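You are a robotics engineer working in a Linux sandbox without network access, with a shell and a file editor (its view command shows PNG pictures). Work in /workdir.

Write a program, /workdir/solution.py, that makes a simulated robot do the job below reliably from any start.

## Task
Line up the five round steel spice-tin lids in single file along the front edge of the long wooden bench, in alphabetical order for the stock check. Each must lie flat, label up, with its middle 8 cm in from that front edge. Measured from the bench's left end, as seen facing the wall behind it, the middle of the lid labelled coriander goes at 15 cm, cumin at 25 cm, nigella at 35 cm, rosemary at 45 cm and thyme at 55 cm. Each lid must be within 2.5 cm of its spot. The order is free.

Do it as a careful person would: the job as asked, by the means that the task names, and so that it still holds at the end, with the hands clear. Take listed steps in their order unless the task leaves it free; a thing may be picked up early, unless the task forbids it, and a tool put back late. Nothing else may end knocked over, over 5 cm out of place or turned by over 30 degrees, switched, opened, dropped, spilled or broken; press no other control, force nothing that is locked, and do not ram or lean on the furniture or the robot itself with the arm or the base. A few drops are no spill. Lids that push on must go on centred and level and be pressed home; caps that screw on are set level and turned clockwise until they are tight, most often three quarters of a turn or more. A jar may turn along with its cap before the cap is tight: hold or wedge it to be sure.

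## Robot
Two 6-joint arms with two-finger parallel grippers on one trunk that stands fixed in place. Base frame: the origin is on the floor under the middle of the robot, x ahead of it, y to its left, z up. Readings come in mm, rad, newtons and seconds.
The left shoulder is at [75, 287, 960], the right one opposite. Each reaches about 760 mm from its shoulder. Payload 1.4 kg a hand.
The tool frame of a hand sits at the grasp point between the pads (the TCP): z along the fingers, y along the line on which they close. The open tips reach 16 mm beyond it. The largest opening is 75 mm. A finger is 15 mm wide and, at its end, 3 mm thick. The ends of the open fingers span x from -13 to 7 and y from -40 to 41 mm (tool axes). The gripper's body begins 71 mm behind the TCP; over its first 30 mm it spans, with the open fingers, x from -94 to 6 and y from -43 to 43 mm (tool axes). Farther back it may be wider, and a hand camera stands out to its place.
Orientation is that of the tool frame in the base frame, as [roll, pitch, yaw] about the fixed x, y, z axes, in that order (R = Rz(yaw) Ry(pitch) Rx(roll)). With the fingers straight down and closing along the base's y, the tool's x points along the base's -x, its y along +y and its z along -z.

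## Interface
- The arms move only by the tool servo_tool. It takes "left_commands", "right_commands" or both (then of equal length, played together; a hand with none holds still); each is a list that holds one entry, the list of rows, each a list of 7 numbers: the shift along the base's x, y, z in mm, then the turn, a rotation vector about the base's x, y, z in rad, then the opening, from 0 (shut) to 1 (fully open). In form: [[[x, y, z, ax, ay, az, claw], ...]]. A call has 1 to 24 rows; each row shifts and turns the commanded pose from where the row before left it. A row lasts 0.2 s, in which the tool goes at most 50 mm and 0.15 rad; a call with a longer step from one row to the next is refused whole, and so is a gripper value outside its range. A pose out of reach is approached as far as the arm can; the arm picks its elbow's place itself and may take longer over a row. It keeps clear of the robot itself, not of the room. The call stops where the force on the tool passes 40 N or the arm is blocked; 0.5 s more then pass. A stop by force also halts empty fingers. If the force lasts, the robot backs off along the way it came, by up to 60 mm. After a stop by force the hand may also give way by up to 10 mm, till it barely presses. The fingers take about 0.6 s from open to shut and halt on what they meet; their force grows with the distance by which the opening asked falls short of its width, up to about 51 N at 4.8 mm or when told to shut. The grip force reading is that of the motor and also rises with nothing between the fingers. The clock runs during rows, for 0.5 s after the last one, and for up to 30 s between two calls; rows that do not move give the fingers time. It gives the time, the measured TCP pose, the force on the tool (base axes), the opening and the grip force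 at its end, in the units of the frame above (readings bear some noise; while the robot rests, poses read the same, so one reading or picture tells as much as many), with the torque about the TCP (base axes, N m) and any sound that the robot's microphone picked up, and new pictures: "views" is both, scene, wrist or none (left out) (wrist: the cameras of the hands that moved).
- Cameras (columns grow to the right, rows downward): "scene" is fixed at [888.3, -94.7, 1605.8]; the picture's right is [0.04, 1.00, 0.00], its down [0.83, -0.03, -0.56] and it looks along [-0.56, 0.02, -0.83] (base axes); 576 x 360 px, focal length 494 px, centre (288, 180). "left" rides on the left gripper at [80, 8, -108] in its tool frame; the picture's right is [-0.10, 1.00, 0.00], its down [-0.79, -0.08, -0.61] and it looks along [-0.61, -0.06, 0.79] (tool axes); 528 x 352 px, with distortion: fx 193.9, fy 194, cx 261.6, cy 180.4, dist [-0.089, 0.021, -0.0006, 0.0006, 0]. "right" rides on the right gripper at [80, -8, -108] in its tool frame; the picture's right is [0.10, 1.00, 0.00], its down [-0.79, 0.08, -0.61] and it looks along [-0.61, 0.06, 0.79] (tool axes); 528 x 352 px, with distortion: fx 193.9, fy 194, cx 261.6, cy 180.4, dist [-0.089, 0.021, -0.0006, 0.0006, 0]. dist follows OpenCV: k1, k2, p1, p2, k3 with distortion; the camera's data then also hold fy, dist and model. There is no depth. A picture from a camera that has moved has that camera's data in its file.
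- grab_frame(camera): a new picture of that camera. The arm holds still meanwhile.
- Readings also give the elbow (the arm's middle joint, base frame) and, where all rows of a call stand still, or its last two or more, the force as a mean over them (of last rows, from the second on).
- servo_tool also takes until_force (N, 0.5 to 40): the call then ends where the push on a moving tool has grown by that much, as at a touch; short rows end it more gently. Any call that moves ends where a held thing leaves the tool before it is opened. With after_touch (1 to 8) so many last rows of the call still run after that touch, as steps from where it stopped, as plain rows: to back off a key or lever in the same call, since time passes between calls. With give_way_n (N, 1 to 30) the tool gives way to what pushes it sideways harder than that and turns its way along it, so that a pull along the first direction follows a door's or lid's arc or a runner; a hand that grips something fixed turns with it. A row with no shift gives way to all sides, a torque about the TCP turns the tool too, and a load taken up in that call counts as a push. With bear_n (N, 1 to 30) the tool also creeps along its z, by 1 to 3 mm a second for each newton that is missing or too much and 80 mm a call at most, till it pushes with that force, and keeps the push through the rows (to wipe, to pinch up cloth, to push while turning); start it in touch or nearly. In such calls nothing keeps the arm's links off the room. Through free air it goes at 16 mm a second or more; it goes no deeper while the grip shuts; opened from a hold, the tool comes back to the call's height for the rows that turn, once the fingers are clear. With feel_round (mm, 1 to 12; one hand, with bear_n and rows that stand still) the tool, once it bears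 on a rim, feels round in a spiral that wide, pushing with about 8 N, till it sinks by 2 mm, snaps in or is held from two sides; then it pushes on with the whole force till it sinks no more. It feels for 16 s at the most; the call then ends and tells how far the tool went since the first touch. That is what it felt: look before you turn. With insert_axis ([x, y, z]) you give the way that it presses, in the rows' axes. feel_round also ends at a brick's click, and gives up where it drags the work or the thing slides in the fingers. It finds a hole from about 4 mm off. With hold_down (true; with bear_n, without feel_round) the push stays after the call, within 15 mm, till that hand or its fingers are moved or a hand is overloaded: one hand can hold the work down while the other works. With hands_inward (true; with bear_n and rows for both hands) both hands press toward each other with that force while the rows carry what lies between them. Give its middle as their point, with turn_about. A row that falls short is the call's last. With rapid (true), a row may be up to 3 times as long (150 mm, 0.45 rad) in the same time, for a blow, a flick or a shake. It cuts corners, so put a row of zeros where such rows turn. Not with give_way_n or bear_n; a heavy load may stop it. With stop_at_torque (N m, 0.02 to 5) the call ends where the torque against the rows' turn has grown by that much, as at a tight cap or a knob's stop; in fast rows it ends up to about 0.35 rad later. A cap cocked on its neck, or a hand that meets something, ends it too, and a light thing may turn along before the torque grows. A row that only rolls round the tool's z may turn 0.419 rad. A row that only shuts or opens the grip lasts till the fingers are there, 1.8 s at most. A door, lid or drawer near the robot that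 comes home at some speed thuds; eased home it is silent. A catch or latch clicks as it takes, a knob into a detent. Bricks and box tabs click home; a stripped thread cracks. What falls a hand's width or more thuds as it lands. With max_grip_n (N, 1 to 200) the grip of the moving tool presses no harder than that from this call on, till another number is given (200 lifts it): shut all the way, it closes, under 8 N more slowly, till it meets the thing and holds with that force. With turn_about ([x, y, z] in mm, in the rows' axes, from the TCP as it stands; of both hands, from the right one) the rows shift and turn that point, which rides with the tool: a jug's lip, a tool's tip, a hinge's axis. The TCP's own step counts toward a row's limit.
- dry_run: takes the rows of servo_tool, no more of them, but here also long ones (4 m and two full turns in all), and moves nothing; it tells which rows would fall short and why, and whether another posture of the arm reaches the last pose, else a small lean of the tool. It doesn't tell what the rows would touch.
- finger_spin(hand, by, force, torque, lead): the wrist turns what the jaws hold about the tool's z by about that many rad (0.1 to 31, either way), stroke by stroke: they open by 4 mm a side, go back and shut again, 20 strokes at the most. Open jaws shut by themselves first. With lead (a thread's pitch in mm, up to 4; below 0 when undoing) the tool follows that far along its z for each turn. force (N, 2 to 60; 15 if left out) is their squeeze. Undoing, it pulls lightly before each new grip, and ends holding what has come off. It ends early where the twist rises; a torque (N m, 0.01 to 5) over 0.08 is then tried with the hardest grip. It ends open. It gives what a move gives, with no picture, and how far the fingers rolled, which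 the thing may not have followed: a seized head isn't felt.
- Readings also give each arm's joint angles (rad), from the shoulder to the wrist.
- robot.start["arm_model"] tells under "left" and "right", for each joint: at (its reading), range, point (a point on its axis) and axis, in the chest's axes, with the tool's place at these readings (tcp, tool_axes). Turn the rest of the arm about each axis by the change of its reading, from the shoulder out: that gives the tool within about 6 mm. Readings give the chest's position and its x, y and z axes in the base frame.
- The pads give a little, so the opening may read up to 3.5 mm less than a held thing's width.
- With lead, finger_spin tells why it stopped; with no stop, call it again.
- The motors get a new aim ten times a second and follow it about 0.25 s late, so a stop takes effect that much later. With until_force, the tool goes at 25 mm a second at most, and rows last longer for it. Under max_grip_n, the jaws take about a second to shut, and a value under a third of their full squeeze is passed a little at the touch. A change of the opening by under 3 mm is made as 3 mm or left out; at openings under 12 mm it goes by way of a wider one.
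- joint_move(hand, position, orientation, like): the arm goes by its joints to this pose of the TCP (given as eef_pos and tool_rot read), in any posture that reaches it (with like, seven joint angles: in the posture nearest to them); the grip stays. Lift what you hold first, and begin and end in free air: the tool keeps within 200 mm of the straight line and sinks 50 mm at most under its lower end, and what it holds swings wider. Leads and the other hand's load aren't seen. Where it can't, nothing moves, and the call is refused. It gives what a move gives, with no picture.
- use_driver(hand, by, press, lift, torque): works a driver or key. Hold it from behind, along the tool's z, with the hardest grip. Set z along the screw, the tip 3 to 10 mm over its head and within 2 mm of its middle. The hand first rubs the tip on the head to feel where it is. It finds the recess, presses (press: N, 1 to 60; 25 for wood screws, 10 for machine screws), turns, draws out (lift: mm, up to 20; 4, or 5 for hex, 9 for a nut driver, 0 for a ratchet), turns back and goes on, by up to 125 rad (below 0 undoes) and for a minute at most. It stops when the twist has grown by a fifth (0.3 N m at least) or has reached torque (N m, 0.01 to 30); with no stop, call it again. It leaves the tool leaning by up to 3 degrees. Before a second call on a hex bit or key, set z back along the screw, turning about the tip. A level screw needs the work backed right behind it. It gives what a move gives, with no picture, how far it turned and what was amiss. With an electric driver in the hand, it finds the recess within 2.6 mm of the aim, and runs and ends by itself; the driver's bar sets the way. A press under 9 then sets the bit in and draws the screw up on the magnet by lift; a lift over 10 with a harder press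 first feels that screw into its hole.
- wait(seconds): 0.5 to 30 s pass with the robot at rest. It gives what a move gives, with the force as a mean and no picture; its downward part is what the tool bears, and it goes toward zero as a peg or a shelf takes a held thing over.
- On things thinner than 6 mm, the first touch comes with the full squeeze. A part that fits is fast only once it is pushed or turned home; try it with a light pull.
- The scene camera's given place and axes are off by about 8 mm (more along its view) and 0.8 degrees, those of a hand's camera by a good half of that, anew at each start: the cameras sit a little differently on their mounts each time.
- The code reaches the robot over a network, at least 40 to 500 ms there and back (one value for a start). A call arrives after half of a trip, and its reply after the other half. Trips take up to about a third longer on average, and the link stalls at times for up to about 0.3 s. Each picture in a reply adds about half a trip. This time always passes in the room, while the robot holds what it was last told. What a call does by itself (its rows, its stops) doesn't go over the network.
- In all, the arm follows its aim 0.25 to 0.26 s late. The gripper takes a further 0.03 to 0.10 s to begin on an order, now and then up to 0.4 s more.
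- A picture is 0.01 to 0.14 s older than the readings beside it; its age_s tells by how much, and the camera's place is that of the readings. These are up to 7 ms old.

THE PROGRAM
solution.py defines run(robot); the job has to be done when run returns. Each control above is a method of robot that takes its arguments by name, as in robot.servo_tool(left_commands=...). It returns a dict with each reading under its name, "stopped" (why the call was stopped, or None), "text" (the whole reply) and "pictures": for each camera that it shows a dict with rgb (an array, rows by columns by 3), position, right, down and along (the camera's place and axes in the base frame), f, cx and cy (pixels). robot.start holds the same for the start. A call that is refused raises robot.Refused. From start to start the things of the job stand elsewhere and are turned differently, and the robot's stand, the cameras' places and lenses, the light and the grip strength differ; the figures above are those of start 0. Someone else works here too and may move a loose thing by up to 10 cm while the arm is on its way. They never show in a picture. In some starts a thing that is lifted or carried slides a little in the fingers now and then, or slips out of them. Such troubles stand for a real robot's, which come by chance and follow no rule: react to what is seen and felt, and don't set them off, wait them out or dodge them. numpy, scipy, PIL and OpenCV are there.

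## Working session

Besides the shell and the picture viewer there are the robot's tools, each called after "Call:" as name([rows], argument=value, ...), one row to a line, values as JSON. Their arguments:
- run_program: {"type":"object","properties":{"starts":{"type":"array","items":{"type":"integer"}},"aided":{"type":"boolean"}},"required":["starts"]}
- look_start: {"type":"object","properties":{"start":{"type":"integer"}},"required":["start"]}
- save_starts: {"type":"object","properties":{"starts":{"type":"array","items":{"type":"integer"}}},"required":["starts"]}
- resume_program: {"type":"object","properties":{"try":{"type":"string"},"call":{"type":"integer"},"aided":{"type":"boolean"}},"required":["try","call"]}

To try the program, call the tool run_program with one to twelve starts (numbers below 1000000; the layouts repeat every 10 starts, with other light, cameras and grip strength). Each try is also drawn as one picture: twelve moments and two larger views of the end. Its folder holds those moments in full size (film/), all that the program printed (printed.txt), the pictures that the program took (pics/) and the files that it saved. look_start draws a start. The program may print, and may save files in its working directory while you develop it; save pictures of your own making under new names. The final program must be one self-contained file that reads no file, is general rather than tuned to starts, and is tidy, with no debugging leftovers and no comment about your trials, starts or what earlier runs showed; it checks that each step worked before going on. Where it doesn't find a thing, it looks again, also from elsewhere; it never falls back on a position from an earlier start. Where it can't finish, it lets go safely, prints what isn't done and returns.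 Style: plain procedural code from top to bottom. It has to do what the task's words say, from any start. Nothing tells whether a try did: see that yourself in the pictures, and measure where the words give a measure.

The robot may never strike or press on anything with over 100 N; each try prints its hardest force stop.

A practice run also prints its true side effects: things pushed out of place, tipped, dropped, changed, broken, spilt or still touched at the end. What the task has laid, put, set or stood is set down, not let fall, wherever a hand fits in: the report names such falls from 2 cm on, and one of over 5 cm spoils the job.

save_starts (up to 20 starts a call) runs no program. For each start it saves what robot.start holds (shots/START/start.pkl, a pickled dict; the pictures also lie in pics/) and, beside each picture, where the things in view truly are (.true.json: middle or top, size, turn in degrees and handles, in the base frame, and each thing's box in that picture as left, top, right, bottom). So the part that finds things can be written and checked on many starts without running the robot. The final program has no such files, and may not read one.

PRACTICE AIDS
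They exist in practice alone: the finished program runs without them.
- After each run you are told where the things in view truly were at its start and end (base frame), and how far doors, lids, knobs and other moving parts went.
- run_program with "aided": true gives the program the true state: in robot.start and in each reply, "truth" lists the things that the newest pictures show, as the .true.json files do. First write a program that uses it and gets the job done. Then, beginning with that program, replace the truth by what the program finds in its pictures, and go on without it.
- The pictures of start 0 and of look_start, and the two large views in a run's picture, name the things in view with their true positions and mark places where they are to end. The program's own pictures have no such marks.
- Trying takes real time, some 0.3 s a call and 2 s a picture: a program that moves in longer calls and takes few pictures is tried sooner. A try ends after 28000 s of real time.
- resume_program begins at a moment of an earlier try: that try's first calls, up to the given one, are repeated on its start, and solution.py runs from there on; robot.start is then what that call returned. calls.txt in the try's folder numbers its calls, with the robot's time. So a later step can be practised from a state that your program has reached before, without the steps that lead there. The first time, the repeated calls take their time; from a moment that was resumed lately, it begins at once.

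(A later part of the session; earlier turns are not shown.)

Call:
run_program(starts=[1,2,3,5,7,8,13,14,16,18], aided=true)

```text
start 1: the program ran to its end; ended at 42 s after 25 calls; force stops 0; side effects: none; picture: runs/004_start1/film.png
truly, at the start (base frame, mm): coriander tin lid middle [580.0, 79.0, 827.0], turned 180.0 degrees; long bench top [530.0, -450.0, 820.0], turned 180.0 degrees; cumin tin lid middle [620.0, 189.0, 827.0], turned 180.0 degrees; nigella tin lid middle [580.0, -91.0, 827.0], turned 180.0 degrees; rosemary tin lid middle [640.0, -6.0, 827.0], turned 180.0 degrees; thyme tin lid middle [590.0, -211.0, 827.0], turned 180.0 degrees
truly, at the end (base frame, mm): coriander tin lid middle [580.0, 79.0, 827.0], turned 180.0 degrees; cumin tin lid middle [620.0, 189.0, 827.0], turned 180.0 degrees; nigella tin lid middle [580.0, -91.0, 827.0], turned 180.0 degrees; rosemary tin lid middle [640.0, -6.0, 827.0], turned 180.0 degrees; thyme tin lid middle [590.0, -211.0, 827.0], turned 180.0 degrees
] err [-43.3  40.6  -5.7] rot [-0.4  0.6  5.4] F [-4.3, -2.9, -3.3] w 75.0 0.0 q [-0.548, 0.077, 0.0, 1.688, 1.391, 1.571, -0.105] None
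survey right t 22.0 cmd [ 474.6 -100.  1016.5] err [ -59.4 -103.6   -4.7] rot [ 0.7  1.5 -7. ] F [-7.9, -2.0, -4.3] w 75.0 0.0 q [0.229, 0.517, 0.0, 1.033, 1.529, 1.583, 0.351] None
survey2 right t 23.5 cmd [ 524.6 -100.   956.5] err [ -61.6 -101.2   -4.8] rot [ 0.5  1.8 -7.5] F [-6.4, -1.5, -1.7] w 75.0 0.1 q [0.209, 0.716, 0.0, 0.958, 1.414, 1.583, 0.339] None
far thyme right t 25.4 cmd [ 529.5 -221.2  944. ] err [ -57.7 -104.6  -10.4] rot [ 2.3  2.8 -6.9] F [3.9, -1.1, 0.8] w 75.0 0.0 q [-0.089, 0.361, 0.0, 1.587, 0.81, 1.478, -0.106] None
hover thyme right t 27.1 cmd [ 551.3 -217.5  878.5] err [ -57.4 -104.7   -0. ] rot [ 3.1  1.7 -5.7] F [0.0, 0.2, 2.4] w 75.0 0.1 q [-0.093, 0.351, 0.0, 1.888, 0.326, 1.438, -0.099] None
up right t 28.3 cmd [ 526.6 -221.6  923.5] err [ -56.1 -103.8   -7.9] rot [ 3.3  2.2 -6.3] F [4.4, 0.3, 0.4] w 75.0 0.0 q [-0.108, 0.225, 0.0, 1.894, 0.456, 1.429, -0.105] None
far nigella right t 30.0 cmd [ 523.1 -113.9  944. ] err [ -61.  -104.3   -6.7] rot [ 2.3  2.2 -6.1] F [-4.2, -0.6, -2.1] w 75.0 0.1 q [0.173, 0.33, 0.0, 1.618, 0.785, 1.484, -0.073] None
hover nigella right t 31.6 cmd [ 543.6 -105.6  878.5] err [ -57.2 -103.7   -1.9] rot [ 3.1  2.4 -5.8] F [0.1, 0.4, 1.7] w 75.0 0.0 q [0.173, 0.356, 0.0, 1.892, 0.312, 1.459, -0.054] None
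up right t 32.7 cmd [ 520.4 -115.   923.5] err [ -57.1 -104.4   -9.6] rot [ 3.   3.  -6.3] F [2.9, 1.6, -0.2] w 75.0 0.1 q [0.157, 0.223, 0.0, 1.902, 0.445, 1.454, -0.059] None
far rosemary right t 34.4 cmd [583.2 -34.8 943.7] err [ -60.7 -105.6   -4.5] rot [ 2.8  2.7 -5.8] F [-5.7, -2.5, -2.2] w 75.0 0.2 q [0.304, 0.515, 0.0, 1.388, 0.688, 1.484, -0.019] None
hover rosemary right t 36.1 cmd [602.9 -24.8 877.8] err [ -56.5 -104.7    0.7] rot [ 3.4  2.7 -5.2] F [0.6, 0.5, 1.2] w 75.0 0.1 q [0.304, 0.545, 0.0, 1.672, 0.195, 1.466, -0.005] None
up right t 37.3 cmd [580.6 -36.1 922.8] err [ -56.  -102.7   -7.8] rot [ 3.3  3.1 -5.4] F [0.8, 0.6, 0.4] w 75.0 0.0 q [0.298, 0.415, 0.0, 1.71, 0.293, 1.464, -0.007] None
goal right t 39.1 cmd [ 476.2 -101.8  916.5] err [ -55.9 -103.5   -7.1] rot [ 3.1  2.8 -6.2] F [3.8, 2.2, 0.1] w 75.0 0.1 q [0.209, 0.084, 0.0, 2.087, 0.391, 1.445, -0.068] None
park right t 41.6 cmd [ 310.6 -391.1 1001. ] err [ -60.2 -102.8   -7.3] rot [ 0.3  1.2 -7.5] F [-4.3, 5.1, -4.4] w 75.0 0.2 q [-0.747, 0.176, 0.0, 1.581, 1.403, 1.58, -0.265] None

start 2: the program ran to its end; ended at 52 s after 25 calls; force stops 0; side effects: none; picture: runs/004_start2/film.png
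truly, at the start (base frame, mm): coriander tin lid middle [580.0, 155.0, 827.0], turned 180.0 degrees; long bench top [530.0, -450.0, 820.0], turned 180.0 degrees; cumin tin lid middle [620.0, 265.0, 827.0], turned 180.0 degrees; nigella tin lid middle [580.0, -15.0, 827.0], turned 180.0 degrees; rosemary tin lid middle [640.0, 70.0, 827.0], turned 180.0 degrees; thyme tin lid middle [590.0, -135.0, 827.0], turned 180.0 degrees
truly, at the end (base frame, mm): coriander tin lid middle [580.0, 155.0, 827.0], turned 180.0 degrees; cumin tin lid middle [620.0, 265.0, 827.0], turned 180.0 degrees; nigella tin lid middle [580.0, -15.0, 827.0], turned 180.0 degrees; rosemary tin lid middle [640.0, 70.0, 827.0], turned 180.0 degrees; thyme tin lid middle [590.0, -135.0, 827.0], turned 180.0 degrees
407, 0.836, 1.545, 0.04] None
hover cumin left t 25.0 cmd [580.8 267.4 878.5] err [-47.9  28.   -0.2] rot [-2.7  1.2  4.7] F [0.9, 0.9, 1.0] w 74.9 0.1 q [-0.005, 0.473, 0.0, 1.714, 0.36, 1.539, 0.04] None
up left t 26.6 cmd [555.9 269.  923.5] err [-44.1  27.3  -4.3] rot [-2.7  1.   4.8] F [6.7, -0.8, 1.0] w 74.9 0.1 q [-0.007, 0.347, 0.0, 1.726, 0.473, 1.539, 0.04] None
goal left t 28.5 cmd [475.7 295.1 916.5] err [-48.7  25.2  -6.4] rot [-3.1  1.7  5. ] F [5.3, 0.3, 0.8] w 74.9 0.0 q [-0.08, 0.063, 0.0, 2.105, 0.394, 1.524, 0.024] None
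park left t 30.9 cmd [ 310.6  391.1 1001. ] err [-48.2  26.   -4.7] rot [-0.3  0.9  5.8] F [-4.3, -4.9, -3.3] w 74.9 0.1 q [-0.513, 0.037, 0.0, 1.728, 1.393, 1.571, -0.063] None
survey right t 33.3 cmd [ 474.6 -100.  1016.5] err [-56.8 -96.1  -4.9] rot [ 0.6  0.7 -6.3] F [-6.0, -1.7, -2.4] w 74.9 0.0 q [0.248, 0.524, 0.0, 1.021, 1.522, 1.587, 0.36] None
survey2 right t 35.2 cmd [ 524.6 -100.   956.5] err [-60.3 -94.1  -2.6] rot [ 0.5  1.  -6.8] F [-4.2, -1.3, -1.6] w 74.9 0.1 q [0.227, 0.716, 0.0, 0.946, 1.412, 1.587, 0.344] None
far thyme right t 37.5 cmd [ 531.4 -153.2  944. ] err [-57.3 -95.7  -9.2] rot [ 1.7  2.6 -6.2] F [5.3, 0.2, 1.2] w 74.9 0.0 q [0.101, 0.367, 0.0, 1.576, 0.803, 1.497, -0.07] None
hover thyme right t 39.6 cmd [ 552.5 -146.7  878.5] err [-54.4 -95.4   0.4] rot [ 2.6  1.5 -5.4] F [0.2, 0.4, 0.9] w 74.9 0.1 q [0.099, 0.367, 0.0, 1.869, 0.312, 1.47, -0.061] None
up right t 41.2 cmd [ 528.6 -154.1  923.5] err [-54.5 -96.3  -7.2] rot [ 2.8  2.1 -5.7] F [2.9, 0.4, -0.1] w 74.9 0.1 q [0.08, 0.236, 0.0, 1.881, 0.445, 1.457, -0.07] None
far nigella right t 43.1 cmd [526.2 -44.5 944. ] err [-59.7 -95.6  -4. ] rot [ 1.9  2.1 -6. ] F [-5.3, -2.3, -0.6] w 74.9 0.1 q [0.354, 0.424, 0.0, 1.478, 0.822, 1.511, -0.019] None
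hover nigella right t 45.2 cmd [545.6 -33.9 878.5] err [-55.4 -95.3  -0. ] rot [ 2.3  1.9 -5.5] F [-0.1, -0.8, 1.8] w 74.9 0.2 q [0.353, 0.438, 0.0, 1.768, 0.34, 1.499, -0.016] None
up right t 46.8 cmd [523.6 -45.9 923.5] err [-55.5 -96.4  -7.2] rot [ 2.4  2.7 -5.7] F [3.4, 1.9, -1.5] w 74.9 0.2 q [0.339, 0.307, 0.0, 1.789, 0.463, 1.487, -0.021] None
goal right t 48.5 cmd [ 476.2 -101.8  916.5] err [-57.  -96.2  -9.2] rot [ 2.5  3.2 -5.8] F [3.5, 1.2, 0.9] w 74.9 0.1 q [0.234, 0.096, 0.0, 2.08, 0.396, 1.461, -0.058] None
park right t 51.4 cmd [ 310.6 -391.1 1001. ] err [-57.2 -92.6  -5.4] rot [ 0.1  1.1 -6.7] F [-3.5, 3.6, -3.7] w 74.9 0.0 q [-0.712, 0.157, 0.0, 1.599, 1.403, 1.581, -0.244] None

start 3: the program ran to its end; ended at 43 s after 25 calls; force stops 0; side effects: none; picture: runs/004_start3/film.png
truly, at the start (base frame, mm): coriander tin lid middle [530.0, 193.0, 827.0], turned 180.0 degrees; long bench top [480.0, -400.0, 820.0], turned -180.0 degrees; cumin tin lid middle [570.0, 303.0, 827.0], turned 180.0 degrees; nigella tin lid middle [530.0, 23.0, 827.0], turned 180.0 degrees; rosemary tin lid middle [590.0, 108.0, 827.0], turned 180.0 degrees; thyme tin lid middle [540.0, -97.0, 827.0], turned 180.0 degrees
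truly, at the end (base frame, mm): coriander tin lid middle [530.0, 193.0, 827.0], turned 180.0 degrees; long bench top [480.0, -400.0, 820.0], turned -180.0 degrees; cumin tin lid middle [570.0, 303.0, 827.0], turned 180.0 degrees; nigella tin lid middle [530.0, 23.0, 827.0], turned 180.0 degrees; rosemary tin lid middle [590.0, 108.0, 827.0], turned 180.0 degrees; thyme tin lid middle [540.0, -97.0, 827.0], turned 180.0 degrees
] w 75.0 0.0 q [0.227, 0.353, 0.0, 1.583, 0.77, 1.576, 0.002] None
hover coriander left t 20.9 cmd [491.7 201.7 878.5] err [ 1.7 -0.8  6.3] rot [-0.1 -0.6  0.1] F [-0.2, 0.2, 2.1] w 75.0 0.1 q [0.225, 0.347, 0.0, 1.881, 0.291, 1.574, 0.003] None
up left t 22.0 cmd [467.3 207.3 923.5] err [ 1.6 -0.6 -2.1] rot [ 0.  -0.   0.1] F [0.8, 0.3, -2.7] w 75.0 0.1 q [0.225, 0.216, 0.0, 1.894, 0.422, 1.573, 0.002] None
far cumin left t 23.7 cmd [508.7 302.6 944. ] err [-1.3 -0.   2.3] rot [ 0.2 -0.6  0.4] F [-5.5, -0.3, -2.3] w 75.0 0.1 q [-0.005, 0.436, 0.0, 1.442, 0.815, 1.576, 0.005] None
hover cumin left t 25.4 cmd [530.7 302.8 878.5] err [2.6 0.3 6.1] rot [ 0.1 -0.6  0. ] F [0.2, -1.1, 2.0] w 75.0 0.1 q [-0.005, 0.449, 0.0, 1.737, 0.337, 1.573, 0.0] None
up left t 26.6 cmd [505.7 302.6 923.5] err [ 3.9  0.2 -1.5] rot [ 0.1 -0.2  0. ] F [5.0, -0.2, -0.6] w 75.0 0.0 q [-0.005, 0.323, 0.0, 1.756, 0.449, 1.573, 0.0] None
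goal left t 28.3 cmd [425.7 300.  916.5] err [ 0.3  0.9 -2. ] rot [0.1 0.5 0.1] F [3.1, 0.4, 0.0] w 75.0 0.1 q [-0.002, 0.035, 0.0, 2.126, 0.379, 1.573, 0.0] None
park left t 30.3 cmd [ 310.6  391.1 1001. ] err [-0.3 -1.3  0.3] rot [-0.1 -0.4  0.3] F [0.6, -0.5, 0.0] w 75.0 0.2 q [-0.347, 0.14, 0.0, 1.59, 1.405, 1.567, 0.007] None
survey right t 32.4 cmd [ 424.6 -100.  1016.5] err [-18.  -45.5  -2.6] rot [ 1.  -0.3 -3. ] F [-7.7, -3.1, -4.0] w 75.0 0.0 q [0.382, 0.534, 0.0, 0.997, 1.52, 1.595, 0.433] None
survey2 right t 34.0 cmd [ 474.6 -100.   956.5] err [-20.5 -44.   -1.5] rot [ 0.4  0.1 -3. ] F [-6.0, -2.8, -1.6] w 75.0 0.1 q [0.347, 0.728, 0.0, 0.918, 1.414, 1.597, 0.4] None
far thyme right t 36.1 cmd [ 483.5 -120.9  944. ] err [-18.7 -45.4  -8.6] rot [ 0.6  1.4 -3.2] F [5.0, 1.6, 1.0] w 75.0 0.0 q [0.309, 0.384, 0.0, 1.552, 0.789, 1.538, -0.026] None
hover thyme right t 38.1 cmd [ 503.8 -112.3  878.5] err [-16.8 -44.2   1.5] rot [ 1.3  0.2 -2.4] F [1.8, 1.5, 2.4] w 75.0 0.0 q [0.309, 0.379, 0.0, 1.855, 0.291, 1.524, -0.028] None
up right t 39.2 cmd [ 480.8 -122.   923.5] err [-17.  -44.2  -6.2] rot [ 1.2  0.9 -2.6] F [3.5, 3.2, -2.2] w 75.0 0.0 q [0.304, 0.25, 0.0, 1.868, 0.422, 1.522, -0.028] None
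goal right t 40.7 cmd [ 426.3 -102.   916.5] err [-17.9 -47.   -6.2] rot [ 1.3  1.8 -2.9] F [3.2, 1.5, 0.0] w 75.0 0.1 q [0.386, 0.101, 0.0, 2.068, 0.382, 1.51, -0.03] None
park right t 43.3 cmd [ 310.6 -391.1 1001. ] err [-19.  -44.7  -4.3] rot [ 0.1  0.2 -3.1] F [-3.6, 2.2, -1.3] w 75.0 0.0 q [-0.513, 0.155, 0.0, 1.592, 1.396, 1.571, -0.108] None

start 5: the program ran to its end; ended at 42 s after 25 calls; force stops 0; side effects: none; picture: runs/004_start5/film.png
truly, at the start (base frame, mm): coriander tin lid middle [530.0, 237.0, 827.0], turned 180.0 degrees; long bench top [480.0, -400.0, 820.0], turned 180.0 degrees; cumin tin lid middle [570.0, 347.0, 827.0], turned 180.0 degrees; nigella tin lid middle [530.0, 67.0, 827.0], turned 180.0 degrees; rosemary tin lid middle [590.0, 152.0, 827.0], turned 180.0 degrees; thyme tin lid middle [540.0, -53.0, 827.0], turned 180.0 degrees
truly, at the end (base frame, mm): coriander tin lid middle [530.0, 237.0, 827.0], turned 180.0 degrees; long bench top [480.0, -400.0, 820.0], turned 180.0 degrees; cumin tin lid middle [570.0, 347.0, 827.0], turned 180.0 degrees; nigella tin lid middle [530.0, 67.0, 827.0], turned 180.0 degrees; rosemary tin lid middle [590.0, 152.0, 827.0], turned 180.0 degrees; thyme tin lid middle [540.0, -53.0, 827.0], turned 180.0 degrees
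 0.9] w 75.1 0.0 q [0.138, 0.326, 0.0, 1.616, 0.759, 1.574, 0.005] None
hover coriander left t 20.3 cmd [491.1 242.2 878.5] err [ 3.5 -2.2  7.5] rot [-0.2 -0.8  0.1] F [0.9, -0.6, 3.2] w 75.1 0.0 q [0.136, 0.325, 0.0, 1.909, 0.283, 1.571, 0.005] None
up left t 21.4 cmd [466.3 245.5 923.5] err [ 2.4 -2.9 -1.8] rot [-0.1 -0.1 -0.1] F [6.2, -0.3, 0.3] w 75.1 0.2 q [0.14, 0.19, 0.0, 1.925, 0.414, 1.573, 0.005] None
far cumin left t 23.0 cmd [508.9 341.4 944. ] err [-2.  -2.9  0.8] rot [ 0.1 -0.4  0.1] F [-4.5, -1.1, -1.7] w 75.1 0.0 q [-0.086, 0.445, 0.0, 1.436, 0.817, 1.576, 0.007] None
hover cumin left t 24.7 cmd [530.9 343.4 878.5] err [2.7 0.1 7.3] rot [ 0.1 -0.8  0.3] F [0.4, 0.0, 2.0] w 75.1 0.1 q [-0.091, 0.452, 0.0, 1.73, 0.335, 1.574, 0.003] None
up left t 25.8 cmd [506.  341.1 923.5] err [ 4.  -0.  -4.2] rot [ 0.1 -0.1  0.3] F [2.8, 0.1, -0.8] w 75.1 0.1 q [-0.089, 0.335, 0.0, 1.749, 0.445, 1.576, 0.005] None
goal left t 27.4 cmd [425.7 300.  916.5] err [ 1.   0.2 -2.5] rot [-0.   0.3  0.2] F [2.4, 0.8, 0.5] w 75.1 0.1 q [0.0, 0.035, 0.0, 2.129, 0.372, 1.573, 0.003] None
park left t 29.3 cmd [ 310.6  391.1 1001. ] err [-2.6 -6.4  0.4] rot [-0.3 -0.2 -0.1] F [-1.9, -1.0, -1.8] w 75.1 0.0 q [-0.335, 0.131, 0.0, 1.6, 1.408, 1.566, 0.014] None
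survey right t 31.3 cmd [ 424.6 -100.  1016.5] err [ -6.1 -48.2  -2.5] rot [ 2.2 -3.5 -3.7] F [-7.8, -4.5, -6.1] w 75.1 0.1 q [0.363, 0.513, 0.0, 1.025, 1.452, 1.595, 0.429] None
survey2 right t 32.8 cmd [ 474.6 -100.   956.5] err [-25.  -53.4  -1. ] rot [ 0.4  0.5 -3.8] F [-7.2, -1.9, -1.6] w 75.1 0.1 q [0.328, 0.693, 0.0, 0.977, 1.396, 1.595, 0.394] None
far thyme right t 34.9 cmd [485.5 -81.1 944. ] err [-22.2 -56.8  -8.4] rot [ 0.3  1.9 -4.4] F [4.4, 1.5, 1.0] w 75.1 0.0 q [0.374, 0.424, 0.0, 1.494, 0.815, 1.543, -0.017] None
hover thyme right t 36.6 cmd [505.1 -71.  878.5] err [-21.7 -54.3   0.4] rot [ 1.2  1.5 -3.2] F [2.0, 0.6, 0.5] w 75.1 0.1 q [0.375, 0.419, 0.0, 1.796, 0.332, 1.522, -0.019] None
up right t 37.7 cmd [482.9 -82.4 923.5] err [-20.2 -53.   -5.6] rot [ 1.2  1.6 -3.3] F [4.4, 3.3, 0.7] w 75.1 0.1 q [0.37, 0.288, 0.0, 1.81, 0.449, 1.52, -0.021] None
goal right t 39.1 cmd [ 426.3 -102.   916.5] err [-24.  -54.4  -6.6] rot [ 1.1  2.1 -3.4] F [0.1, 1.7, -1.2] w 75.1 0.1 q [0.372, 0.072, 0.0, 2.1, 0.386, 1.506, -0.035] None
park right t 41.6 cmd [ 310.6 -391.1 1001. ] err [-22.4 -52.1  -4.6] rot [ 0.3  0.4 -3.6] F [-5.3, 4.9, -2.9] w 75.1 0.0 q [-0.539, 0.164, 0.0, 1.585, 1.401, 1.571, -0.127] None

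start 7: the program ran to its end; ended at 47 s after 25 calls; force stops 0; side effects: none; picture: runs/004_start7/film.png
truly, at the start (base frame, mm): coriander tin lid middle [530.0, 270.0, 827.0], turned 180.0 degrees; long bench top [480.0, -400.0, 820.0], turned 180.0 degrees; cumin tin lid middle [570.0, 380.0, 827.0], turned 180.0 degrees; nigella tin lid middle [530.0, 100.0, 827.0], turned 180.0 degrees; rosemary tin lid middle [590.0, 185.0, 827.0], turned 180.0 degrees; thyme tin lid middle [540.0, -20.0, 827.0], turned 180.0 degrees
truly, at the end (base frame, mm): coriander tin lid middle [530.0, 270.0, 827.0], turned 180.0 degrees; long bench top [480.0, -400.0, 820.0], turned 180.0 degrees; cumin tin lid middle [570.0, 380.0, 827.0], turned 180.0 degrees; nigella tin lid middle [530.0, 100.0, 827.0], turned 180.0 degrees; rosemary tin lid middle [590.0, 185.0, 827.0], turned 180.0 degrees; thyme tin lid middle [540.0, -20.0, 827.0], turned 180.0 degrees
 -0.9, 0.3] w 75.0 0.2 q [0.059, 0.311, 0.0, 1.634, 0.761, 1.569, 0.0] None
hover coriander left t 22.6 cmd [490.8 272.5 878.5] err [3.1 1.2 6. ] rot [-0.1 -0.7  0.2] F [0.4, 0.0, 3.1] w 75.0 0.0 q [0.061, 0.312, 0.0, 1.932, 0.274, 1.569, 0.0] None
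up left t 24.0 cmd [465.9 274.1 923.5] err [ 2.4  0.8 -2.3] rot [-0.1 -0.   0.1] F [5.5, -1.0, -0.5] w 75.0 0.2 q [0.061, 0.178, 0.0, 1.941, 0.41, 1.569, 0.0] None
far cumin left t 25.8 cmd [509.4 370.5 944. ] err [-1.4 -2.2  0.6] rot [-0.  -0.4 -0. ] F [-5.5, -0.9, -2.1] w 75.0 0.1 q [-0.152, 0.464, 0.0, 1.408, 0.826, 1.571, 0.003] None
hover cumin left t 27.7 cmd [531.2 373.9 878.5] err [ 0.8 -1.7  7.9] rot [ 0.2 -0.8  0. ] F [0.9, 0.0, 1.4] w 75.0 0.1 q [-0.152, 0.459, 0.0, 1.714, 0.344, 1.573, 0.003] None
up left t 29.1 cmd [506.5 370.  923.5] err [ 3.4 -0.7 -1.1] rot [ 0.  -0.4 -0. ] F [2.9, 0.2, -0.7] w 75.0 0.1 q [-0.152, 0.34, 0.0, 1.731, 0.452, 1.573, 0.003] None
goal left t 30.9 cmd [425.7 300.  916.5] err [ 0.5  3.2 -0.3] rot [-0.2  0.4 -0. ] F [3.4, 0.1, 1.2] w 75.0 0.1 q [-0.012, 0.033, 0.0, 2.122, 0.382, 1.562, -0.009] None
park left t 33.0 cmd [ 310.6  391.1 1001. ] err [-2. -3.  0.] rot [-0.1 -0.   0.3] F [-6.3, -3.1, -4.0] w 75.0 0.1 q [-0.344, 0.14, 0.0, 1.593, 1.41, 1.569, 0.01] None
survey right t 35.2 cmd [ 424.6 -100.  1016.5] err [-20.1 -45.6  -3.7] rot [ 0.6  0.1 -3. ] F [-6.6, -2.9, -2.5] w 75.0 0.1 q [0.384, 0.536, 0.0, 1.0, 1.524, 1.597, 0.435] None
survey2 right t 36.9 cmd [ 474.6 -100.   956.5] err [-21.3 -44.2  -2. ] rot [ 0.4  0.3 -3.3] F [-6.7, -1.9, -2.1] w 75.0 0.0 q [0.346, 0.728, 0.0, 0.922, 1.414, 1.597, 0.401] None
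far thyme right t 39.3 cmd [487.  -50.9 944. ] err [-19.3 -47.8  -9.6] rot [ 0.1  1.9 -3.3] F [4.3, 2.2, 0.8] w 75.0 0.1 q [0.45, 0.506, 0.0, 1.379, 0.848, 1.545, -0.012] None
hover thyme right t 41.2 cmd [506.1 -39.8 878.5] err [-18.6 -46.5  -2.8] rot [ 1.1  1.4 -2.6] F [2.1, 1.3, 0.6] w 75.0 0.0 q [0.45, 0.492, 0.0, 1.702, 0.351, 1.529, -0.01] None
up right t 42.6 cmd [484.5 -52.4 923.5] err [-18.3 -43.8  -7.7] rot [ 1.1  1.4 -2.5] F [7.2, 3.0, 1.0] w 75.0 0.0 q [0.45, 0.358, 0.0, 1.726, 0.459, 1.529, -0.012] None
goal right t 44.2 cmd [ 426.3 -102.   916.5] err [-20.7 -45.3  -5.9] rot [ 1.   1.7 -2.5] F [3.3, 1.5, -0.4] w 75.0 0.1 q [0.394, 0.091, 0.0, 2.077, 0.382, 1.515, -0.031] None
park right t 47.0 cmd [ 310.6 -391.1 1001. ] err [-18.8 -45.3  -3.2] rot [ 0.4  0.1 -3.1] F [-1.8, 1.4, -2.5] w 75.0 0.1 q [-0.517, 0.161, 0.0, 1.583, 1.405, 1.567, -0.112] None

start 8: the program ran to its end; ended at 51 s after 25 calls; force stops 0; side effects: none; picture: runs/004_start8/film.png
truly, at the start (base frame, mm): coriander tin lid middle [530.0, -125.0, 827.0], turned 180.0 degrees; long bench top [480.0, -500.0, 820.0], turned 180.0 degrees; cumin tin lid middle [570.0, -15.0, 827.0], turned 180.0 degrees; nigella tin lid middle [530.0, -295.0, 827.0], turned 180.0 degrees; rosemary tin lid middle [590.0, -210.0, 827.0], turned 180.0 degrees; thyme tin lid middle [540.0, -415.0, 827.0], turned 180.0 degrees
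truly, at the end (base frame, mm): coriander tin lid middle [530.0, -125.0, 827.0], turned 180.0 degrees; long bench top [480.0, -500.0, 820.0], turned 180.0 degrees; cumin tin lid middle [570.0, -15.0, 827.0], turned 180.0 degrees; nigella tin lid middle [530.0, -295.0, 827.0], turned 180.0 degrees; rosemary tin lid middle [590.0, -210.0, 827.0], turned 180.0 degrees; thyme tin lid middle [540.0, -415.0, 827.0], turned 180.0 degrees
 75.1 0.0 q [-0.232, 0.257, 0.0, 1.834, 0.431, 1.574, 0.0] None
far nigella right t 25.9 cmd [ 468.7 -295.7  944. ] err [ 0.8 -0.9  1.8] rot [-0.2 -0.4 -0.2] F [-4.5, -0.7, -0.6] w 75.1 0.1 q [0.009, 0.291, 0.0, 1.644, 0.763, 1.574, 0.002] None
hover nigella right t 27.9 cmd [ 490.7 -295.4  878.5] err [ 2.7 -0.1  8.1] rot [-0.1 -0.6 -0.1] F [-0.1, 0.8, 1.4] w 75.1 0.1 q [0.01, 0.305, 0.0, 1.93, 0.283, 1.573, 0.0] None
up right t 29.4 cmd [ 465.7 -295.7  923.5] err [ 2.4 -0.5 -1.6] rot [ 0.  -0.1 -0. ] F [4.5, -0.5, -0.7] w 75.1 0.0 q [0.01, 0.173, 0.0, 1.946, 0.41, 1.573, 0.0] None
far rosemary right t 31.2 cmd [ 529.5 -220.3  944. ] err [ 0.8 -2.2  4.4] rot [-0.1 -0.6 -0.4] F [-6.1, -0.9, -1.9] w 75.1 0.0 q [0.166, 0.559, 0.0, 1.251, 0.885, 1.576, 0.002] None
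hover rosemary right t 33.3 cmd [ 551.3 -216.6  878.5] err [ 0.  -2.2 -2.8] rot [-0.   0.6 -0.1] F [5.0, 1.2, 0.2] w 75.1 0.1 q [0.162, 0.562, 0.0, 1.59, 0.389, 1.567, -0.002] None
up right t 34.8 cmd [ 526.6 -220.8  923.5] err [ 2.4 -0.8 -2. ] rot [-0.  -0.  -0.1] F [7.5, 0.8, 0.6] w 75.1 0.2 q [0.166, 0.422, 0.0, 1.62, 0.49, 1.569, -0.002] None
far coriander right t 36.7 cmd [ 472.5 -146.4  944. ] err [2.3 0.2 2.8] rot [ 0.1 -0.6 -0.1] F [-3.3, -1.5, -0.8] w 75.1 0.1 q [0.356, 0.415, 0.0, 1.471, 0.808, 1.573, 0.0] None
hover coriander right t 38.8 cmd [ 493.2 -138.7  878.5] err [3.2 1.4 5.3] rot [ 0.1 -0.4 -0.2] F [-0.3, 0.5, 1.4] w 75.1 0.1 q [0.358, 0.424, 0.0, 1.777, 0.321, 1.574, 0.003] None
up right t 40.2 cmd [ 469.8 -147.4  923.5] err [ 5.2  2.  -1.4] rot [-0.  -0.1 -0.2] F [3.1, 1.1, -0.7] w 75.1 0.0 q [0.358, 0.3, 0.0, 1.785, 0.443, 1.574, 0.002] None
far cumin right t 42.1 cmd [516.5 -44.9 944. ] err [ 2.8 -0.8  3.7] rot [ 0.3 -0.7 -0.3] F [-11.8, -7.3, -4.3] w 75.1 0.1 q [0.506, 0.806, 0.0, 0.843, 1.04, 1.573, 0.0] None
hover cumin right t 44.2 cmd [535.7 -34.2 878.5] err [ 0.2 -1.2 -7.3] rot [-0.5  0.8 -0.2] F [5.9, 2.0, 0.2] w 75.1 0.1 q [0.508, 0.754, 0.0, 1.288, 0.504, 1.574, 0.0] None
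up right t 45.8 cmd [513.9 -46.3 923.5] err [ 4.9  1.6 -2.5] rot [ 0.1 -0.3 -0.2] F [2.9, 2.4, -1.2] w 75.1 0.0 q [0.508, 0.614, 0.0, 1.326, 0.585, 1.573, 0.0] None
goal right t 48.4 cmd [ 425.7 -295.1  916.5] err [-0.1 -0.3 -1.4] rot [ 0.1  0.7 -0.1] F [3.2, 0.4, 0.9] w 75.1 0.0 q [0.012, 0.035, 0.0, 2.121, 0.387, 1.571, 0.002] None
park right t 50.7 cmd [ 310.6 -391.1 1001. ] err [ 1.3  2.1 -1.4] rot [-0.1 -0.3 -0. ] F [-1.7, 1.6, -3.6] w 75.1 0.0 q [-0.34, 0.145, 0.0, 1.592, 1.4, 1.571, 0.009] None

start 13: the program ran to its end; ended at 44 s after 25 calls; force stops 0; side effects: none; picture: runs/004_start13/film.png
truly, at the start (base frame, mm): coriander tin lid middle [530.0, 193.0, 827.0], turned 180.0 degrees; long bench top [480.0, -400.0, 820.0], turned 180.0 degrees; cumin tin lid middle [570.0, 303.0, 827.0], turned 180.0 degrees; nigella tin lid middle [530.0, 23.0, 827.0], turned 180.0 degrees; rosemary tin lid middle [590.0, 108.0, 827.0], turned 180.0 degrees; thyme tin lid middle [540.0, -97.0, 827.0], turned 180.0 degrees
truly, at the end (base frame, mm): coriander tin lid middle [530.0, 193.0, 827.0], turned 180.0 degrees; long bench top [480.0, -400.0, 820.0], turned 180.0 degrees; cumin tin lid middle [570.0, 303.0, 827.0], turned 180.0 degrees; nigella tin lid middle [530.0, 23.0, 827.0], turned 180.0 degrees; rosemary tin lid middle [590.0, 108.0, 827.0], turned 180.0 degrees; thyme tin lid middle [540.0, -97.0, 827.0], turned 180.0 degrees
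 75.0 0.1 q [0.227, 0.344, 0.0, 1.588, 0.775, 1.574, 0.005] None
hover coriander left t 21.2 cmd [491.7 201.7 878.5] err [ 0.4 -1.3  6.6] rot [-0.3 -0.8  0.2] F [-0.6, -0.8, 2.4] w 75.0 0.0 q [0.227, 0.34, 0.0, 1.892, 0.284, 1.573, 0.007] None
up left t 22.4 cmd [467.3 207.3 923.5] err [ 1.5 -1.7 -2.5] rot [-0.2 -0.3  0.2] F [3.6, 0.3, -3.0] w 75.0 0.0 q [0.227, 0.213, 0.0, 1.901, 0.412, 1.573, 0.007] None
far cumin left t 24.0 cmd [508.7 302.6 944. ] err [-1.9  1.   2.2] rot [ 0.1 -0.4  0.2] F [-5.3, 0.2, -2.6] w 75.0 0.1 q [-0.007, 0.436, 0.0, 1.442, 0.82, 1.573, 0.0] None
hover cumin left t 25.8 cmd [530.7 302.8 878.5] err [2.  0.3 5.7] rot [ 0.  -0.6  0.1] F [-0.1, -0.6, 1.8] w 75.0 0.0 q [-0.007, 0.447, 0.0, 1.742, 0.332, 1.571, 0.002] None
up left t 27.0 cmd [505.7 302.6 923.5] err [ 3.   0.5 -1.7] rot [ 0.  -0.6  0.2] F [3.7, 0.1, 0.4] w 75.0 0.1 q [-0.007, 0.316, 0.0, 1.768, 0.436, 1.571, 0.0] None
goal left t 28.7 cmd [425.7 300.  916.5] err [-0.6  1.4 -1.3] rot [-0.1  0.4  0.3] F [3.5, 0.3, 0.8] w 75.0 0.1 q [-0.003, 0.03, 0.0, 2.129, 0.38, 1.571, 0.002] None
park left t 30.6 cmd [ 310.6  391.1 1001. ] err [-1.  -2.4  1.8] rot [-0.2 -0.4  0.1] F [-5.6, -2.2, -4.5] w 75.0 0.1 q [-0.347, 0.138, 0.0, 1.588, 1.41, 1.566, 0.007] None
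survey right t 32.7 cmd [ 424.6 -100.  1016.5] err [-19.1 -44.3  -3.3] rot [ 0.9 -0.2 -3.2] F [-10.0, -3.7, -4.9] w 75.0 0.1 q [0.384, 0.534, 0.0, 0.998, 1.52, 1.595, 0.44] None
survey2 right t 34.3 cmd [ 474.6 -100.   956.5] err [-22.7 -44.1  -0.3] rot [ 0.4  0.3 -3.2] F [-6.1, -2.4, -0.8] w 75.0 0.0 q [0.347, 0.723, 0.0, 0.925, 1.417, 1.595, 0.403] None
far thyme right t 36.5 cmd [ 483.5 -120.9  944. ] err [-20.4 -44.5  -7.7] rot [ 0.8  1.5 -3.1] F [4.5, 1.4, 0.7] w 75.0 0.1 q [0.311, 0.38, 0.0, 1.555, 0.791, 1.538, -0.023] None
hover thyme right t 38.3 cmd [ 503.8 -112.3  878.5] err [-18.4 -44.7   2.2] rot [ 1.4  0.5 -2.4] F [-0.1, 1.0, 1.3] w 75.0 0.0 q [0.309, 0.375, 0.0, 1.857, 0.3, 1.52, -0.026] None
up right t 39.4 cmd [ 480.8 -122.   923.5] err [-18.2 -45.   -4.2] rot [ 1.4  1.1 -2.5] F [5.1, 2.3, -0.3] w 75.0 0.0 q [0.3, 0.243, 0.0, 1.866, 0.433, 1.515, -0.028] None
goal right t 40.9 cmd [ 426.3 -102.   916.5] err [-20.3 -48.4  -5.6] rot [ 1.1  2.  -2.9] F [4.1, 0.7, 1.3] w 75.0 0.0 q [0.384, 0.091, 0.0, 2.075, 0.389, 1.51, -0.031] None
park right t 43.5 cmd [ 310.6 -391.1 1001. ] err [-18.9 -44.1  -5.5] rot [ 0.3  0.2 -3.1] F [-5.2, 4.1, -3.5] w 75.0 0.0 q [-0.511, 0.157, 0.0, 1.595, 1.395, 1.569, -0.108] None

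start 14: the program ran to its end; ended at 39 s after 25 calls; force stops 0; side effects: none; picture: runs/004_start14/film.png
truly, at the start (base frame, mm): coriander tin lid middle [530.0, -15.0, 827.0], turned 180.0 degrees; long bench top [480.0, -450.0, 820.0], turned 180.0 degrees; cumin tin lid middle [570.0, 95.0, 827.0], turned 180.0 degrees; nigella tin lid middle [530.0, -185.0, 827.0], turned 180.0 degrees; rosemary tin lid middle [590.0, -100.0, 827.0], turned 180.0 degrees; thyme tin lid middle [540.0, -305.0, 827.0], turned 180.0 degrees
truly, at the end (base frame, mm): coriander tin lid middle [530.0, -15.0, 827.0], turned 180.0 degrees; long bench top [480.0, -450.0, 820.0], turned 180.0 degrees; cumin tin lid middle [570.0, 95.0, 827.0], turned 180.0 degrees; nigella tin lid middle [530.0, -185.0, 827.0], turned 180.0 degrees; rosemary tin lid middle [590.0, -100.0, 827.0], turned 180.0 degrees; thyme tin lid middle [540.0, -305.0, 827.0], turned 180.0 degrees
731, 0.0, 0.89, 1.424, 1.588, 0.267] None
far thyme right t 20.4 cmd [ 478.7 -304.4  944. ] err [-7.4 -6.1 -5. ] rot [-0.   0.7 -0.8] F [5.0, -0.1, 1.3] w 74.9 0.1 q [-0.024, 0.318, 0.0, 1.632, 0.768, 1.571, 0.0] None
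hover thyme right t 22.0 cmd [ 500.7 -304.6  878.5] err [-4.7 -6.7  4.9] rot [ 0.2 -0.7 -0.6] F [-0.4, 0.7, 2.3] w 74.9 0.0 q [-0.03, 0.319, 0.0, 1.927, 0.272, 1.562, -0.003] None
up right t 23.0 cmd [ 475.7 -304.3  923.5] err [-6.1 -5.8 -7.8] rot [ 0.2  1.  -0.5] F [1.7, -0.7, -3.1] w 74.9 0.1 q [-0.028, 0.201, 0.0, 1.93, 0.419, 1.562, -0.003] None
far nigella right t 24.6 cmd [ 470.4 -199.6  944. ] err [-4.8 -5.  -1.9] rot [ 0.4 -0.3 -0.4] F [-4.0, -0.3, -2.1] w 74.9 0.0 q [0.229, 0.319, 0.0, 1.621, 0.757, 1.566, 0.0] None
hover nigella right t 26.2 cmd [ 491.9 -194.3  878.5] err [-3.7 -6.2  2.6] rot [ 0.6 -0.6 -0.5] F [-0.3, 1.4, 1.5] w 74.9 0.1 q [0.225, 0.335, 0.0, 1.915, 0.269, 1.562, 0.0] None
up right t 27.1 cmd [ 467.6 -200.3  923.5] err [-2.5 -6.5 -5.8] rot [ 0.4 -0.  -0.7] F [5.0, 2.3, -0.2] w 74.9 0.0 q [0.222, 0.206, 0.0, 1.923, 0.4, 1.56, -0.002] None
far rosemary right t 28.7 cmd [ 532.6 -121.7  944. ] err [-6.4 -8.7  1.5] rot [ 0.6 -0.7 -0.9] F [-6.7, -3.0, -2.3] w 74.9 0.0 q [0.347, 0.644, 0.0, 1.127, 0.918, 1.566, 0.002] None
hover rosemary right t 30.3 cmd [ 553.3 -113.9  878.5] err [-3.3 -5.9 -3.3] rot [ 0.2  0.4 -0.5] F [4.3, 0.4, 1.6] w 74.9 0.1 q [0.351, 0.649, 0.0, 1.452, 0.433, 1.566, 0.003] None
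up right t 31.3 cmd [ 529.9 -122.7  923.5] err [ 0.7 -5.4 -3.1] rot [ 0.5 -0.1 -0.6] F [7.7, 2.8, 0.2] w 74.9 0.0 q [0.349, 0.517, 0.0, 1.484, 0.525, 1.564, 0.002] None
far coriander right t 32.8 cmd [477.6 -46.8 944. ] err [-3.1 -6.6  3.9] rot [ 0.6 -0.6 -0.6] F [-3.8, -2.9, -1.3] w 74.9 0.1 q [0.536, 0.581, 0.0, 1.218, 0.892, 1.567, 0.003] None
hover coriander right t 34.4 cmd [496.4 -35.4 878.5] err [-2.9 -5.7 -2.6] rot [ 0.2  0.3 -0.5] F [3.2, 1.6, -0.4] w 74.9 0.0 q [0.538, 0.583, 0.0, 1.559, 0.393, 1.567, 0.003] None
up right t 35.4 cmd [475.1 -48.3 923.5] err [ 0.1 -5.8 -3.7] rot [ 0.4  0.  -0.7] F [5.0, 3.4, -0.5] w 74.9 0.1 q [0.532, 0.447, 0.0, 1.59, 0.489, 1.566, 0.003] None
goal right t 37.2 cmd [ 425.9 -186.3  916.5] err [-4.2 -5.2 -2.3] rot [-0.1  0.7 -0.5] F [3.6, 0.4, 0.9] w 74.9 0.0 q [0.291, 0.082, 0.0, 2.075, 0.386, 1.569, -0.002] None
park right t 39.4 cmd [ 310.6 -391.1 1001. ] err [-4.5 -4.8 -3. ] rot [ 0.1 -0.3 -0.7] F [-5.9, 2.7, -3.3] w 74.9 0.1 q [-0.372, 0.134, 0.0, 1.611, 1.393, 1.567, -0.01] None

start 16: the program ran to its end; ended at 51 s after 25 calls; force stops 0; side effects: none; picture: runs/004_start16/film.png
truly, at the start (base frame, mm): coriander tin lid middle [580.0, 55.0, 827.0], turned 180.0 degrees; long bench top [530.0, -450.0, 820.0], turned 180.0 degrees; cumin tin lid middle [620.0, 165.0, 827.0], turned 180.0 degrees; nigella tin lid middle [580.0, -115.0, 827.0], turned 180.0 degrees; rosemary tin lid middle [640.0, -30.0, 827.0], turned 180.0 degrees; thyme tin lid middle [590.0, -235.0, 827.0], turned 180.0 degrees
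truly, at the end (base frame, mm): coriander tin lid middle [580.0, 55.0, 827.0], turned 180.0 degrees; cumin tin lid middle [620.0, 165.0, 827.0], turned 180.0 degrees; nigella tin lid middle [580.0, -115.0, 827.0], turned 180.0 degrees; rosemary tin lid middle [640.0, -30.0, 827.0], turned 180.0 degrees; thyme tin lid middle [590.0, -235.0, 827.0], turned 180.0 degrees
one
park left t 24.8 cmd [ 310.6  391.1 1001. ] err [-46.5  51.3  -4.7] rot [-0.3  1.   5.8] F [-3.8, -3.6, -2.0] w 75.0 0.0 q [-0.583, 0.093, 0.0, 1.667, 1.4, 1.576, -0.133] None
survey right t 27.1 cmd [ 474.6 -115.  1016.5] err [-56.2 -92.8  -4.3] rot [ 0.8  1.1 -6.6] F [-2.6, -0.5, -1.5] w 75.0 0.1 q [0.218, 0.524, 0.0, 1.021, 1.529, 1.58, 0.332] None
survey2 right t 29.0 cmd [ 524.6 -115.   956.5] err [-57.7 -91.   -4.8] rot [ 0.6  1.6 -6.5] F [-3.8, -0.6, -0.3] w 75.0 0.0 q [0.197, 0.728, 0.0, 0.935, 1.419, 1.58, 0.311] None
far thyme right t 31.3 cmd [ 529.1 -242.5  944. ] err [-55.1 -92.7 -10.3] rot [ 2.2  2.2 -6.3] F [6.3, -0.6, 0.5] w 75.0 0.1 q [-0.108, 0.365, 0.0, 1.583, 0.801, 1.487, -0.094] None
hover thyme right t 33.3 cmd [ 551.  -239.8  878.5] err [-53.1 -91.8   1.2] rot [ 3.   1.2 -5.2] F [-0.3, 0.2, 2.8] w 75.0 0.1 q [-0.11, 0.36, 0.0, 1.874, 0.321, 1.449, -0.087] None
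up right t 34.8 cmd [ 526.2 -242.8  923.5] err [-53.2 -90.5  -7.6] rot [ 3.3  2.  -5.6] F [2.1, 1.3, -2.5] w 75.0 0.1 q [-0.124, 0.232, 0.0, 1.883, 0.454, 1.44, -0.091] None
far nigella right t 36.7 cmd [ 522.2 -135.6  944. ] err [-56.2 -90.7  -4. ] rot [ 2.1  1.9 -6. ] F [1.3, -0.5, 0.2] w 75.0 0.0 q [0.155, 0.335, 0.0, 1.602, 0.792, 1.496, -0.058] None
hover nigella right t 38.8 cmd [ 543.  -128.2  878.5] err [-53.4 -91.    0.3] rot [ 2.6  1.8 -5.4] F [0.8, -0.2, 1.4] w 75.0 0.0 q [0.154, 0.353, 0.0, 1.89, 0.311, 1.477, -0.047] None
up right t 40.5 cmd [ 519.5 -136.5  923.5] err [-53.4 -89.4  -7.7] rot [ 2.8  2.  -5.7] F [4.7, 2.0, -0.2] w 75.0 0.0 q [0.143, 0.218, 0.0, 1.908, 0.433, 1.468, -0.051] None
far rosemary right t 42.4 cmd [582.9 -56.6 943.8] err [-54.6 -93.8  -3.4] rot [ 2.4  2.1 -5.7] F [-4.9, -1.6, -0.9] w 75.0 0.1 q [0.286, 0.56, 0.0, 1.3, 0.77, 1.499, -0.017] None
hover rosemary right t 44.5 cmd [603.  -47.2 878.1] err [-53.1 -93.6   0.6] rot [ 2.9  2.2 -5.1] F [-1.9, -1.4, 1.0] w 75.0 0.1 q [0.288, 0.565, 0.0, 1.614, 0.274, 1.487, -0.007] None
up right t 45.9 cmd [580.3 -57.8 923.1] err [-52.3 -90.6  -8.4] rot [ 2.9  2.6 -5.1] F [4.4, 1.9, -0.4] w 75.0 0.0 q [0.284, 0.442, 0.0, 1.649, 0.37, 1.484, -0.007] None
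goal right t 47.8 cmd [ 476.1 -116.7  916.5] err [-51.5 -89.7  -6.3] rot [ 2.7  2.4 -5.7] F [3.0, 1.8, 1.0] w 75.0 0.2 q [0.211, 0.094, 0.0, 2.075, 0.391, 1.463, -0.056] None
park right t 50.8 cmd [ 310.6 -391.1 1001. ] err [-54.4 -88.7  -5.9] rot [ 0.4  1.1 -6.6] F [-4.4, 4.3, -3.6] w 75.0 0.0 q [-0.7, 0.159, 0.0, 1.599, 1.405, 1.578, -0.234] None

start 18: the program ran to its end; ended at 41 s after 25 calls; force stops 0; side effects: none; picture: runs/004_start18/film.png
truly, at the start (base frame, mm): coriander tin lid middle [530.0, -125.0, 827.0], turned 180.0 degrees; long bench top [480.0, -500.0, 820.0], turned 180.0 degrees; cumin tin lid middle [570.0, -15.0, 827.0], turned 180.0 degrees; nigella tin lid middle [530.0, -295.0, 827.0], turned 180.0 degrees; rosemary tin lid middle [590.0, -210.0, 827.0], turned 180.0 degrees; thyme tin lid middle [540.0, -415.0, 827.0], turned 180.0 degrees
truly, at the end (base frame, mm): coriander tin lid middle [530.0, -125.0, 827.0], turned 180.0 degrees; long bench top [480.0, -500.0, 820.0], turned 180.0 degrees; cumin tin lid middle [570.0, -15.0, 827.0], turned 180.0 degrees; nigella tin lid middle [530.0, -295.0, 827.0], turned 180.0 degrees; rosemary tin lid middle [590.0, -210.0, 827.0], turned 180.0 degrees; thyme tin lid middle [540.0, -415.0, 827.0], turned 180.0 degrees
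75.0 0.0 q [-0.232, 0.257, 0.0, 1.836, 0.433, 1.573, 0.0] None
far nigella right t 21.1 cmd [ 468.7 -295.7  944. ] err [-1.2 -0.   2.4] rot [ 0.  -0.7 -0.2] F [-3.1, 0.3, -1.6] w 75.0 0.0 q [0.01, 0.281, 0.0, 1.656, 0.756, 1.573, 0.003] None
hover nigella right t 22.7 cmd [ 490.7 -295.4  878.5] err [ 2.1 -0.3  5. ] rot [-0.  -0.5 -0.1] F [0.2, -0.4, 1.3] w 75.0 0.2 q [0.01, 0.311, 0.0, 1.936, 0.276, 1.571, 0.002] None
up right t 23.7 cmd [ 465.7 -295.7  923.5] err [4.8 0.2 0.4] rot [ 0.  -0.3  0. ] F [2.5, -0.6, -0.6] w 75.0 0.1 q [0.01, 0.176, 0.0, 1.934, 0.415, 1.571, 0.0] None
far rosemary right t 25.3 cmd [ 529.5 -220.3  944. ] err [ 3.6 -1.2  4.1] rot [ 0.1 -0.9 -0.4] F [-7.0, -1.1, -1.1] w 75.0 0.1 q [0.166, 0.567, 0.0, 1.241, 0.881, 1.574, 0.002] None
hover rosemary right t 26.9 cmd [ 551.3 -216.6  878.5] err [ 1.8 -0.3 -5.1] rot [-0.1  0.7 -0.2] F [4.5, -0.2, -0.2] w 75.0 0.1 q [0.168, 0.574, 0.0, 1.581, 0.389, 1.573, 0.0] None
up right t 27.9 cmd [ 526.6 -220.8  923.5] err [ 4.7  0.3 -0.9] rot [ 0.  -0.3 -0.2] F [4.7, -0.3, 0.3] w 75.0 0.0 q [0.168, 0.428, 0.0, 1.611, 0.489, 1.573, 0.0] None
far coriander right t 29.5 cmd [ 472.5 -146.4  944. ] err [3.  1.  0.7] rot [ 0.1 -0.4 -0.1] F [-1.9, -1.6, -0.7] w 75.0 0.1 q [0.356, 0.422, 0.0, 1.468, 0.808, 1.571, 0.002] None
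hover coriander right t 31.1 cmd [ 493.2 -138.7  878.5] err [2.  0.6 2.6] rot [ 0.1 -0.1 -0.2] F [2.3, 0.6, 1.3] w 75.0 0.1 q [0.356, 0.428, 0.0, 1.78, 0.321, 1.571, 0.003] None
up right t 32.1 cmd [ 469.8 -147.4  923.5] err [ 5.6  0.5 -0.7] rot [ 0.2 -0.3 -0.3] F [5.0, 2.3, 1.2] w 75.0 0.1 q [0.353, 0.297, 0.0, 1.789, 0.44, 1.571, 0.002] None
far cumin right t 33.7 cmd [516.5 -44.9 944. ] err [-0.1 -2.5  1.7] rot [ 0.2 -0.4 -0.2] F [-8.3, -5.7, -3.9] w 75.0 0.1 q [0.504, 0.792, 0.0, 0.874, 1.03, 1.571, 0.0] None
hover cumin right t 35.3 cmd [535.7 -34.2 878.5] err [-0.1 -0.7 -8.6] rot [-0.5  0.9 -0.1] F [6.2, 3.1, -0.2] w 75.0 0.0 q [0.508, 0.756, 0.0, 1.288, 0.504, 1.571, 0.0] None
up right t 36.3 cmd [513.9 -46.3 923.5] err [ 4.1  0.9 -3. ] rot [-0.  -0.1 -0.1] F [8.5, 5.7, 1.0] w 75.0 0.1 q [0.508, 0.613, 0.0, 1.33, 0.585, 1.571, -0.002] None
goal right t 38.7 cmd [ 425.7 -295.1  916.5] err [ 2.  -0.8 -2.6] rot [-0.3  0.6 -0.1] F [3.8, -0.6, 0.3] w 75.0 0.1 q [0.014, 0.044, 0.0, 2.119, 0.379, 1.574, -0.002] None
park right t 40.5 cmd [ 310.6 -391.1 1001. ] err [1.3 3.6 0.2] rot [-0.1 -0.3  0.3] F [-5.1, 2.4, -3.0] w 75.0 0.0 q [-0.335, 0.145, 0.0, 1.585, 1.407, 1.571, 0.01] None
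```

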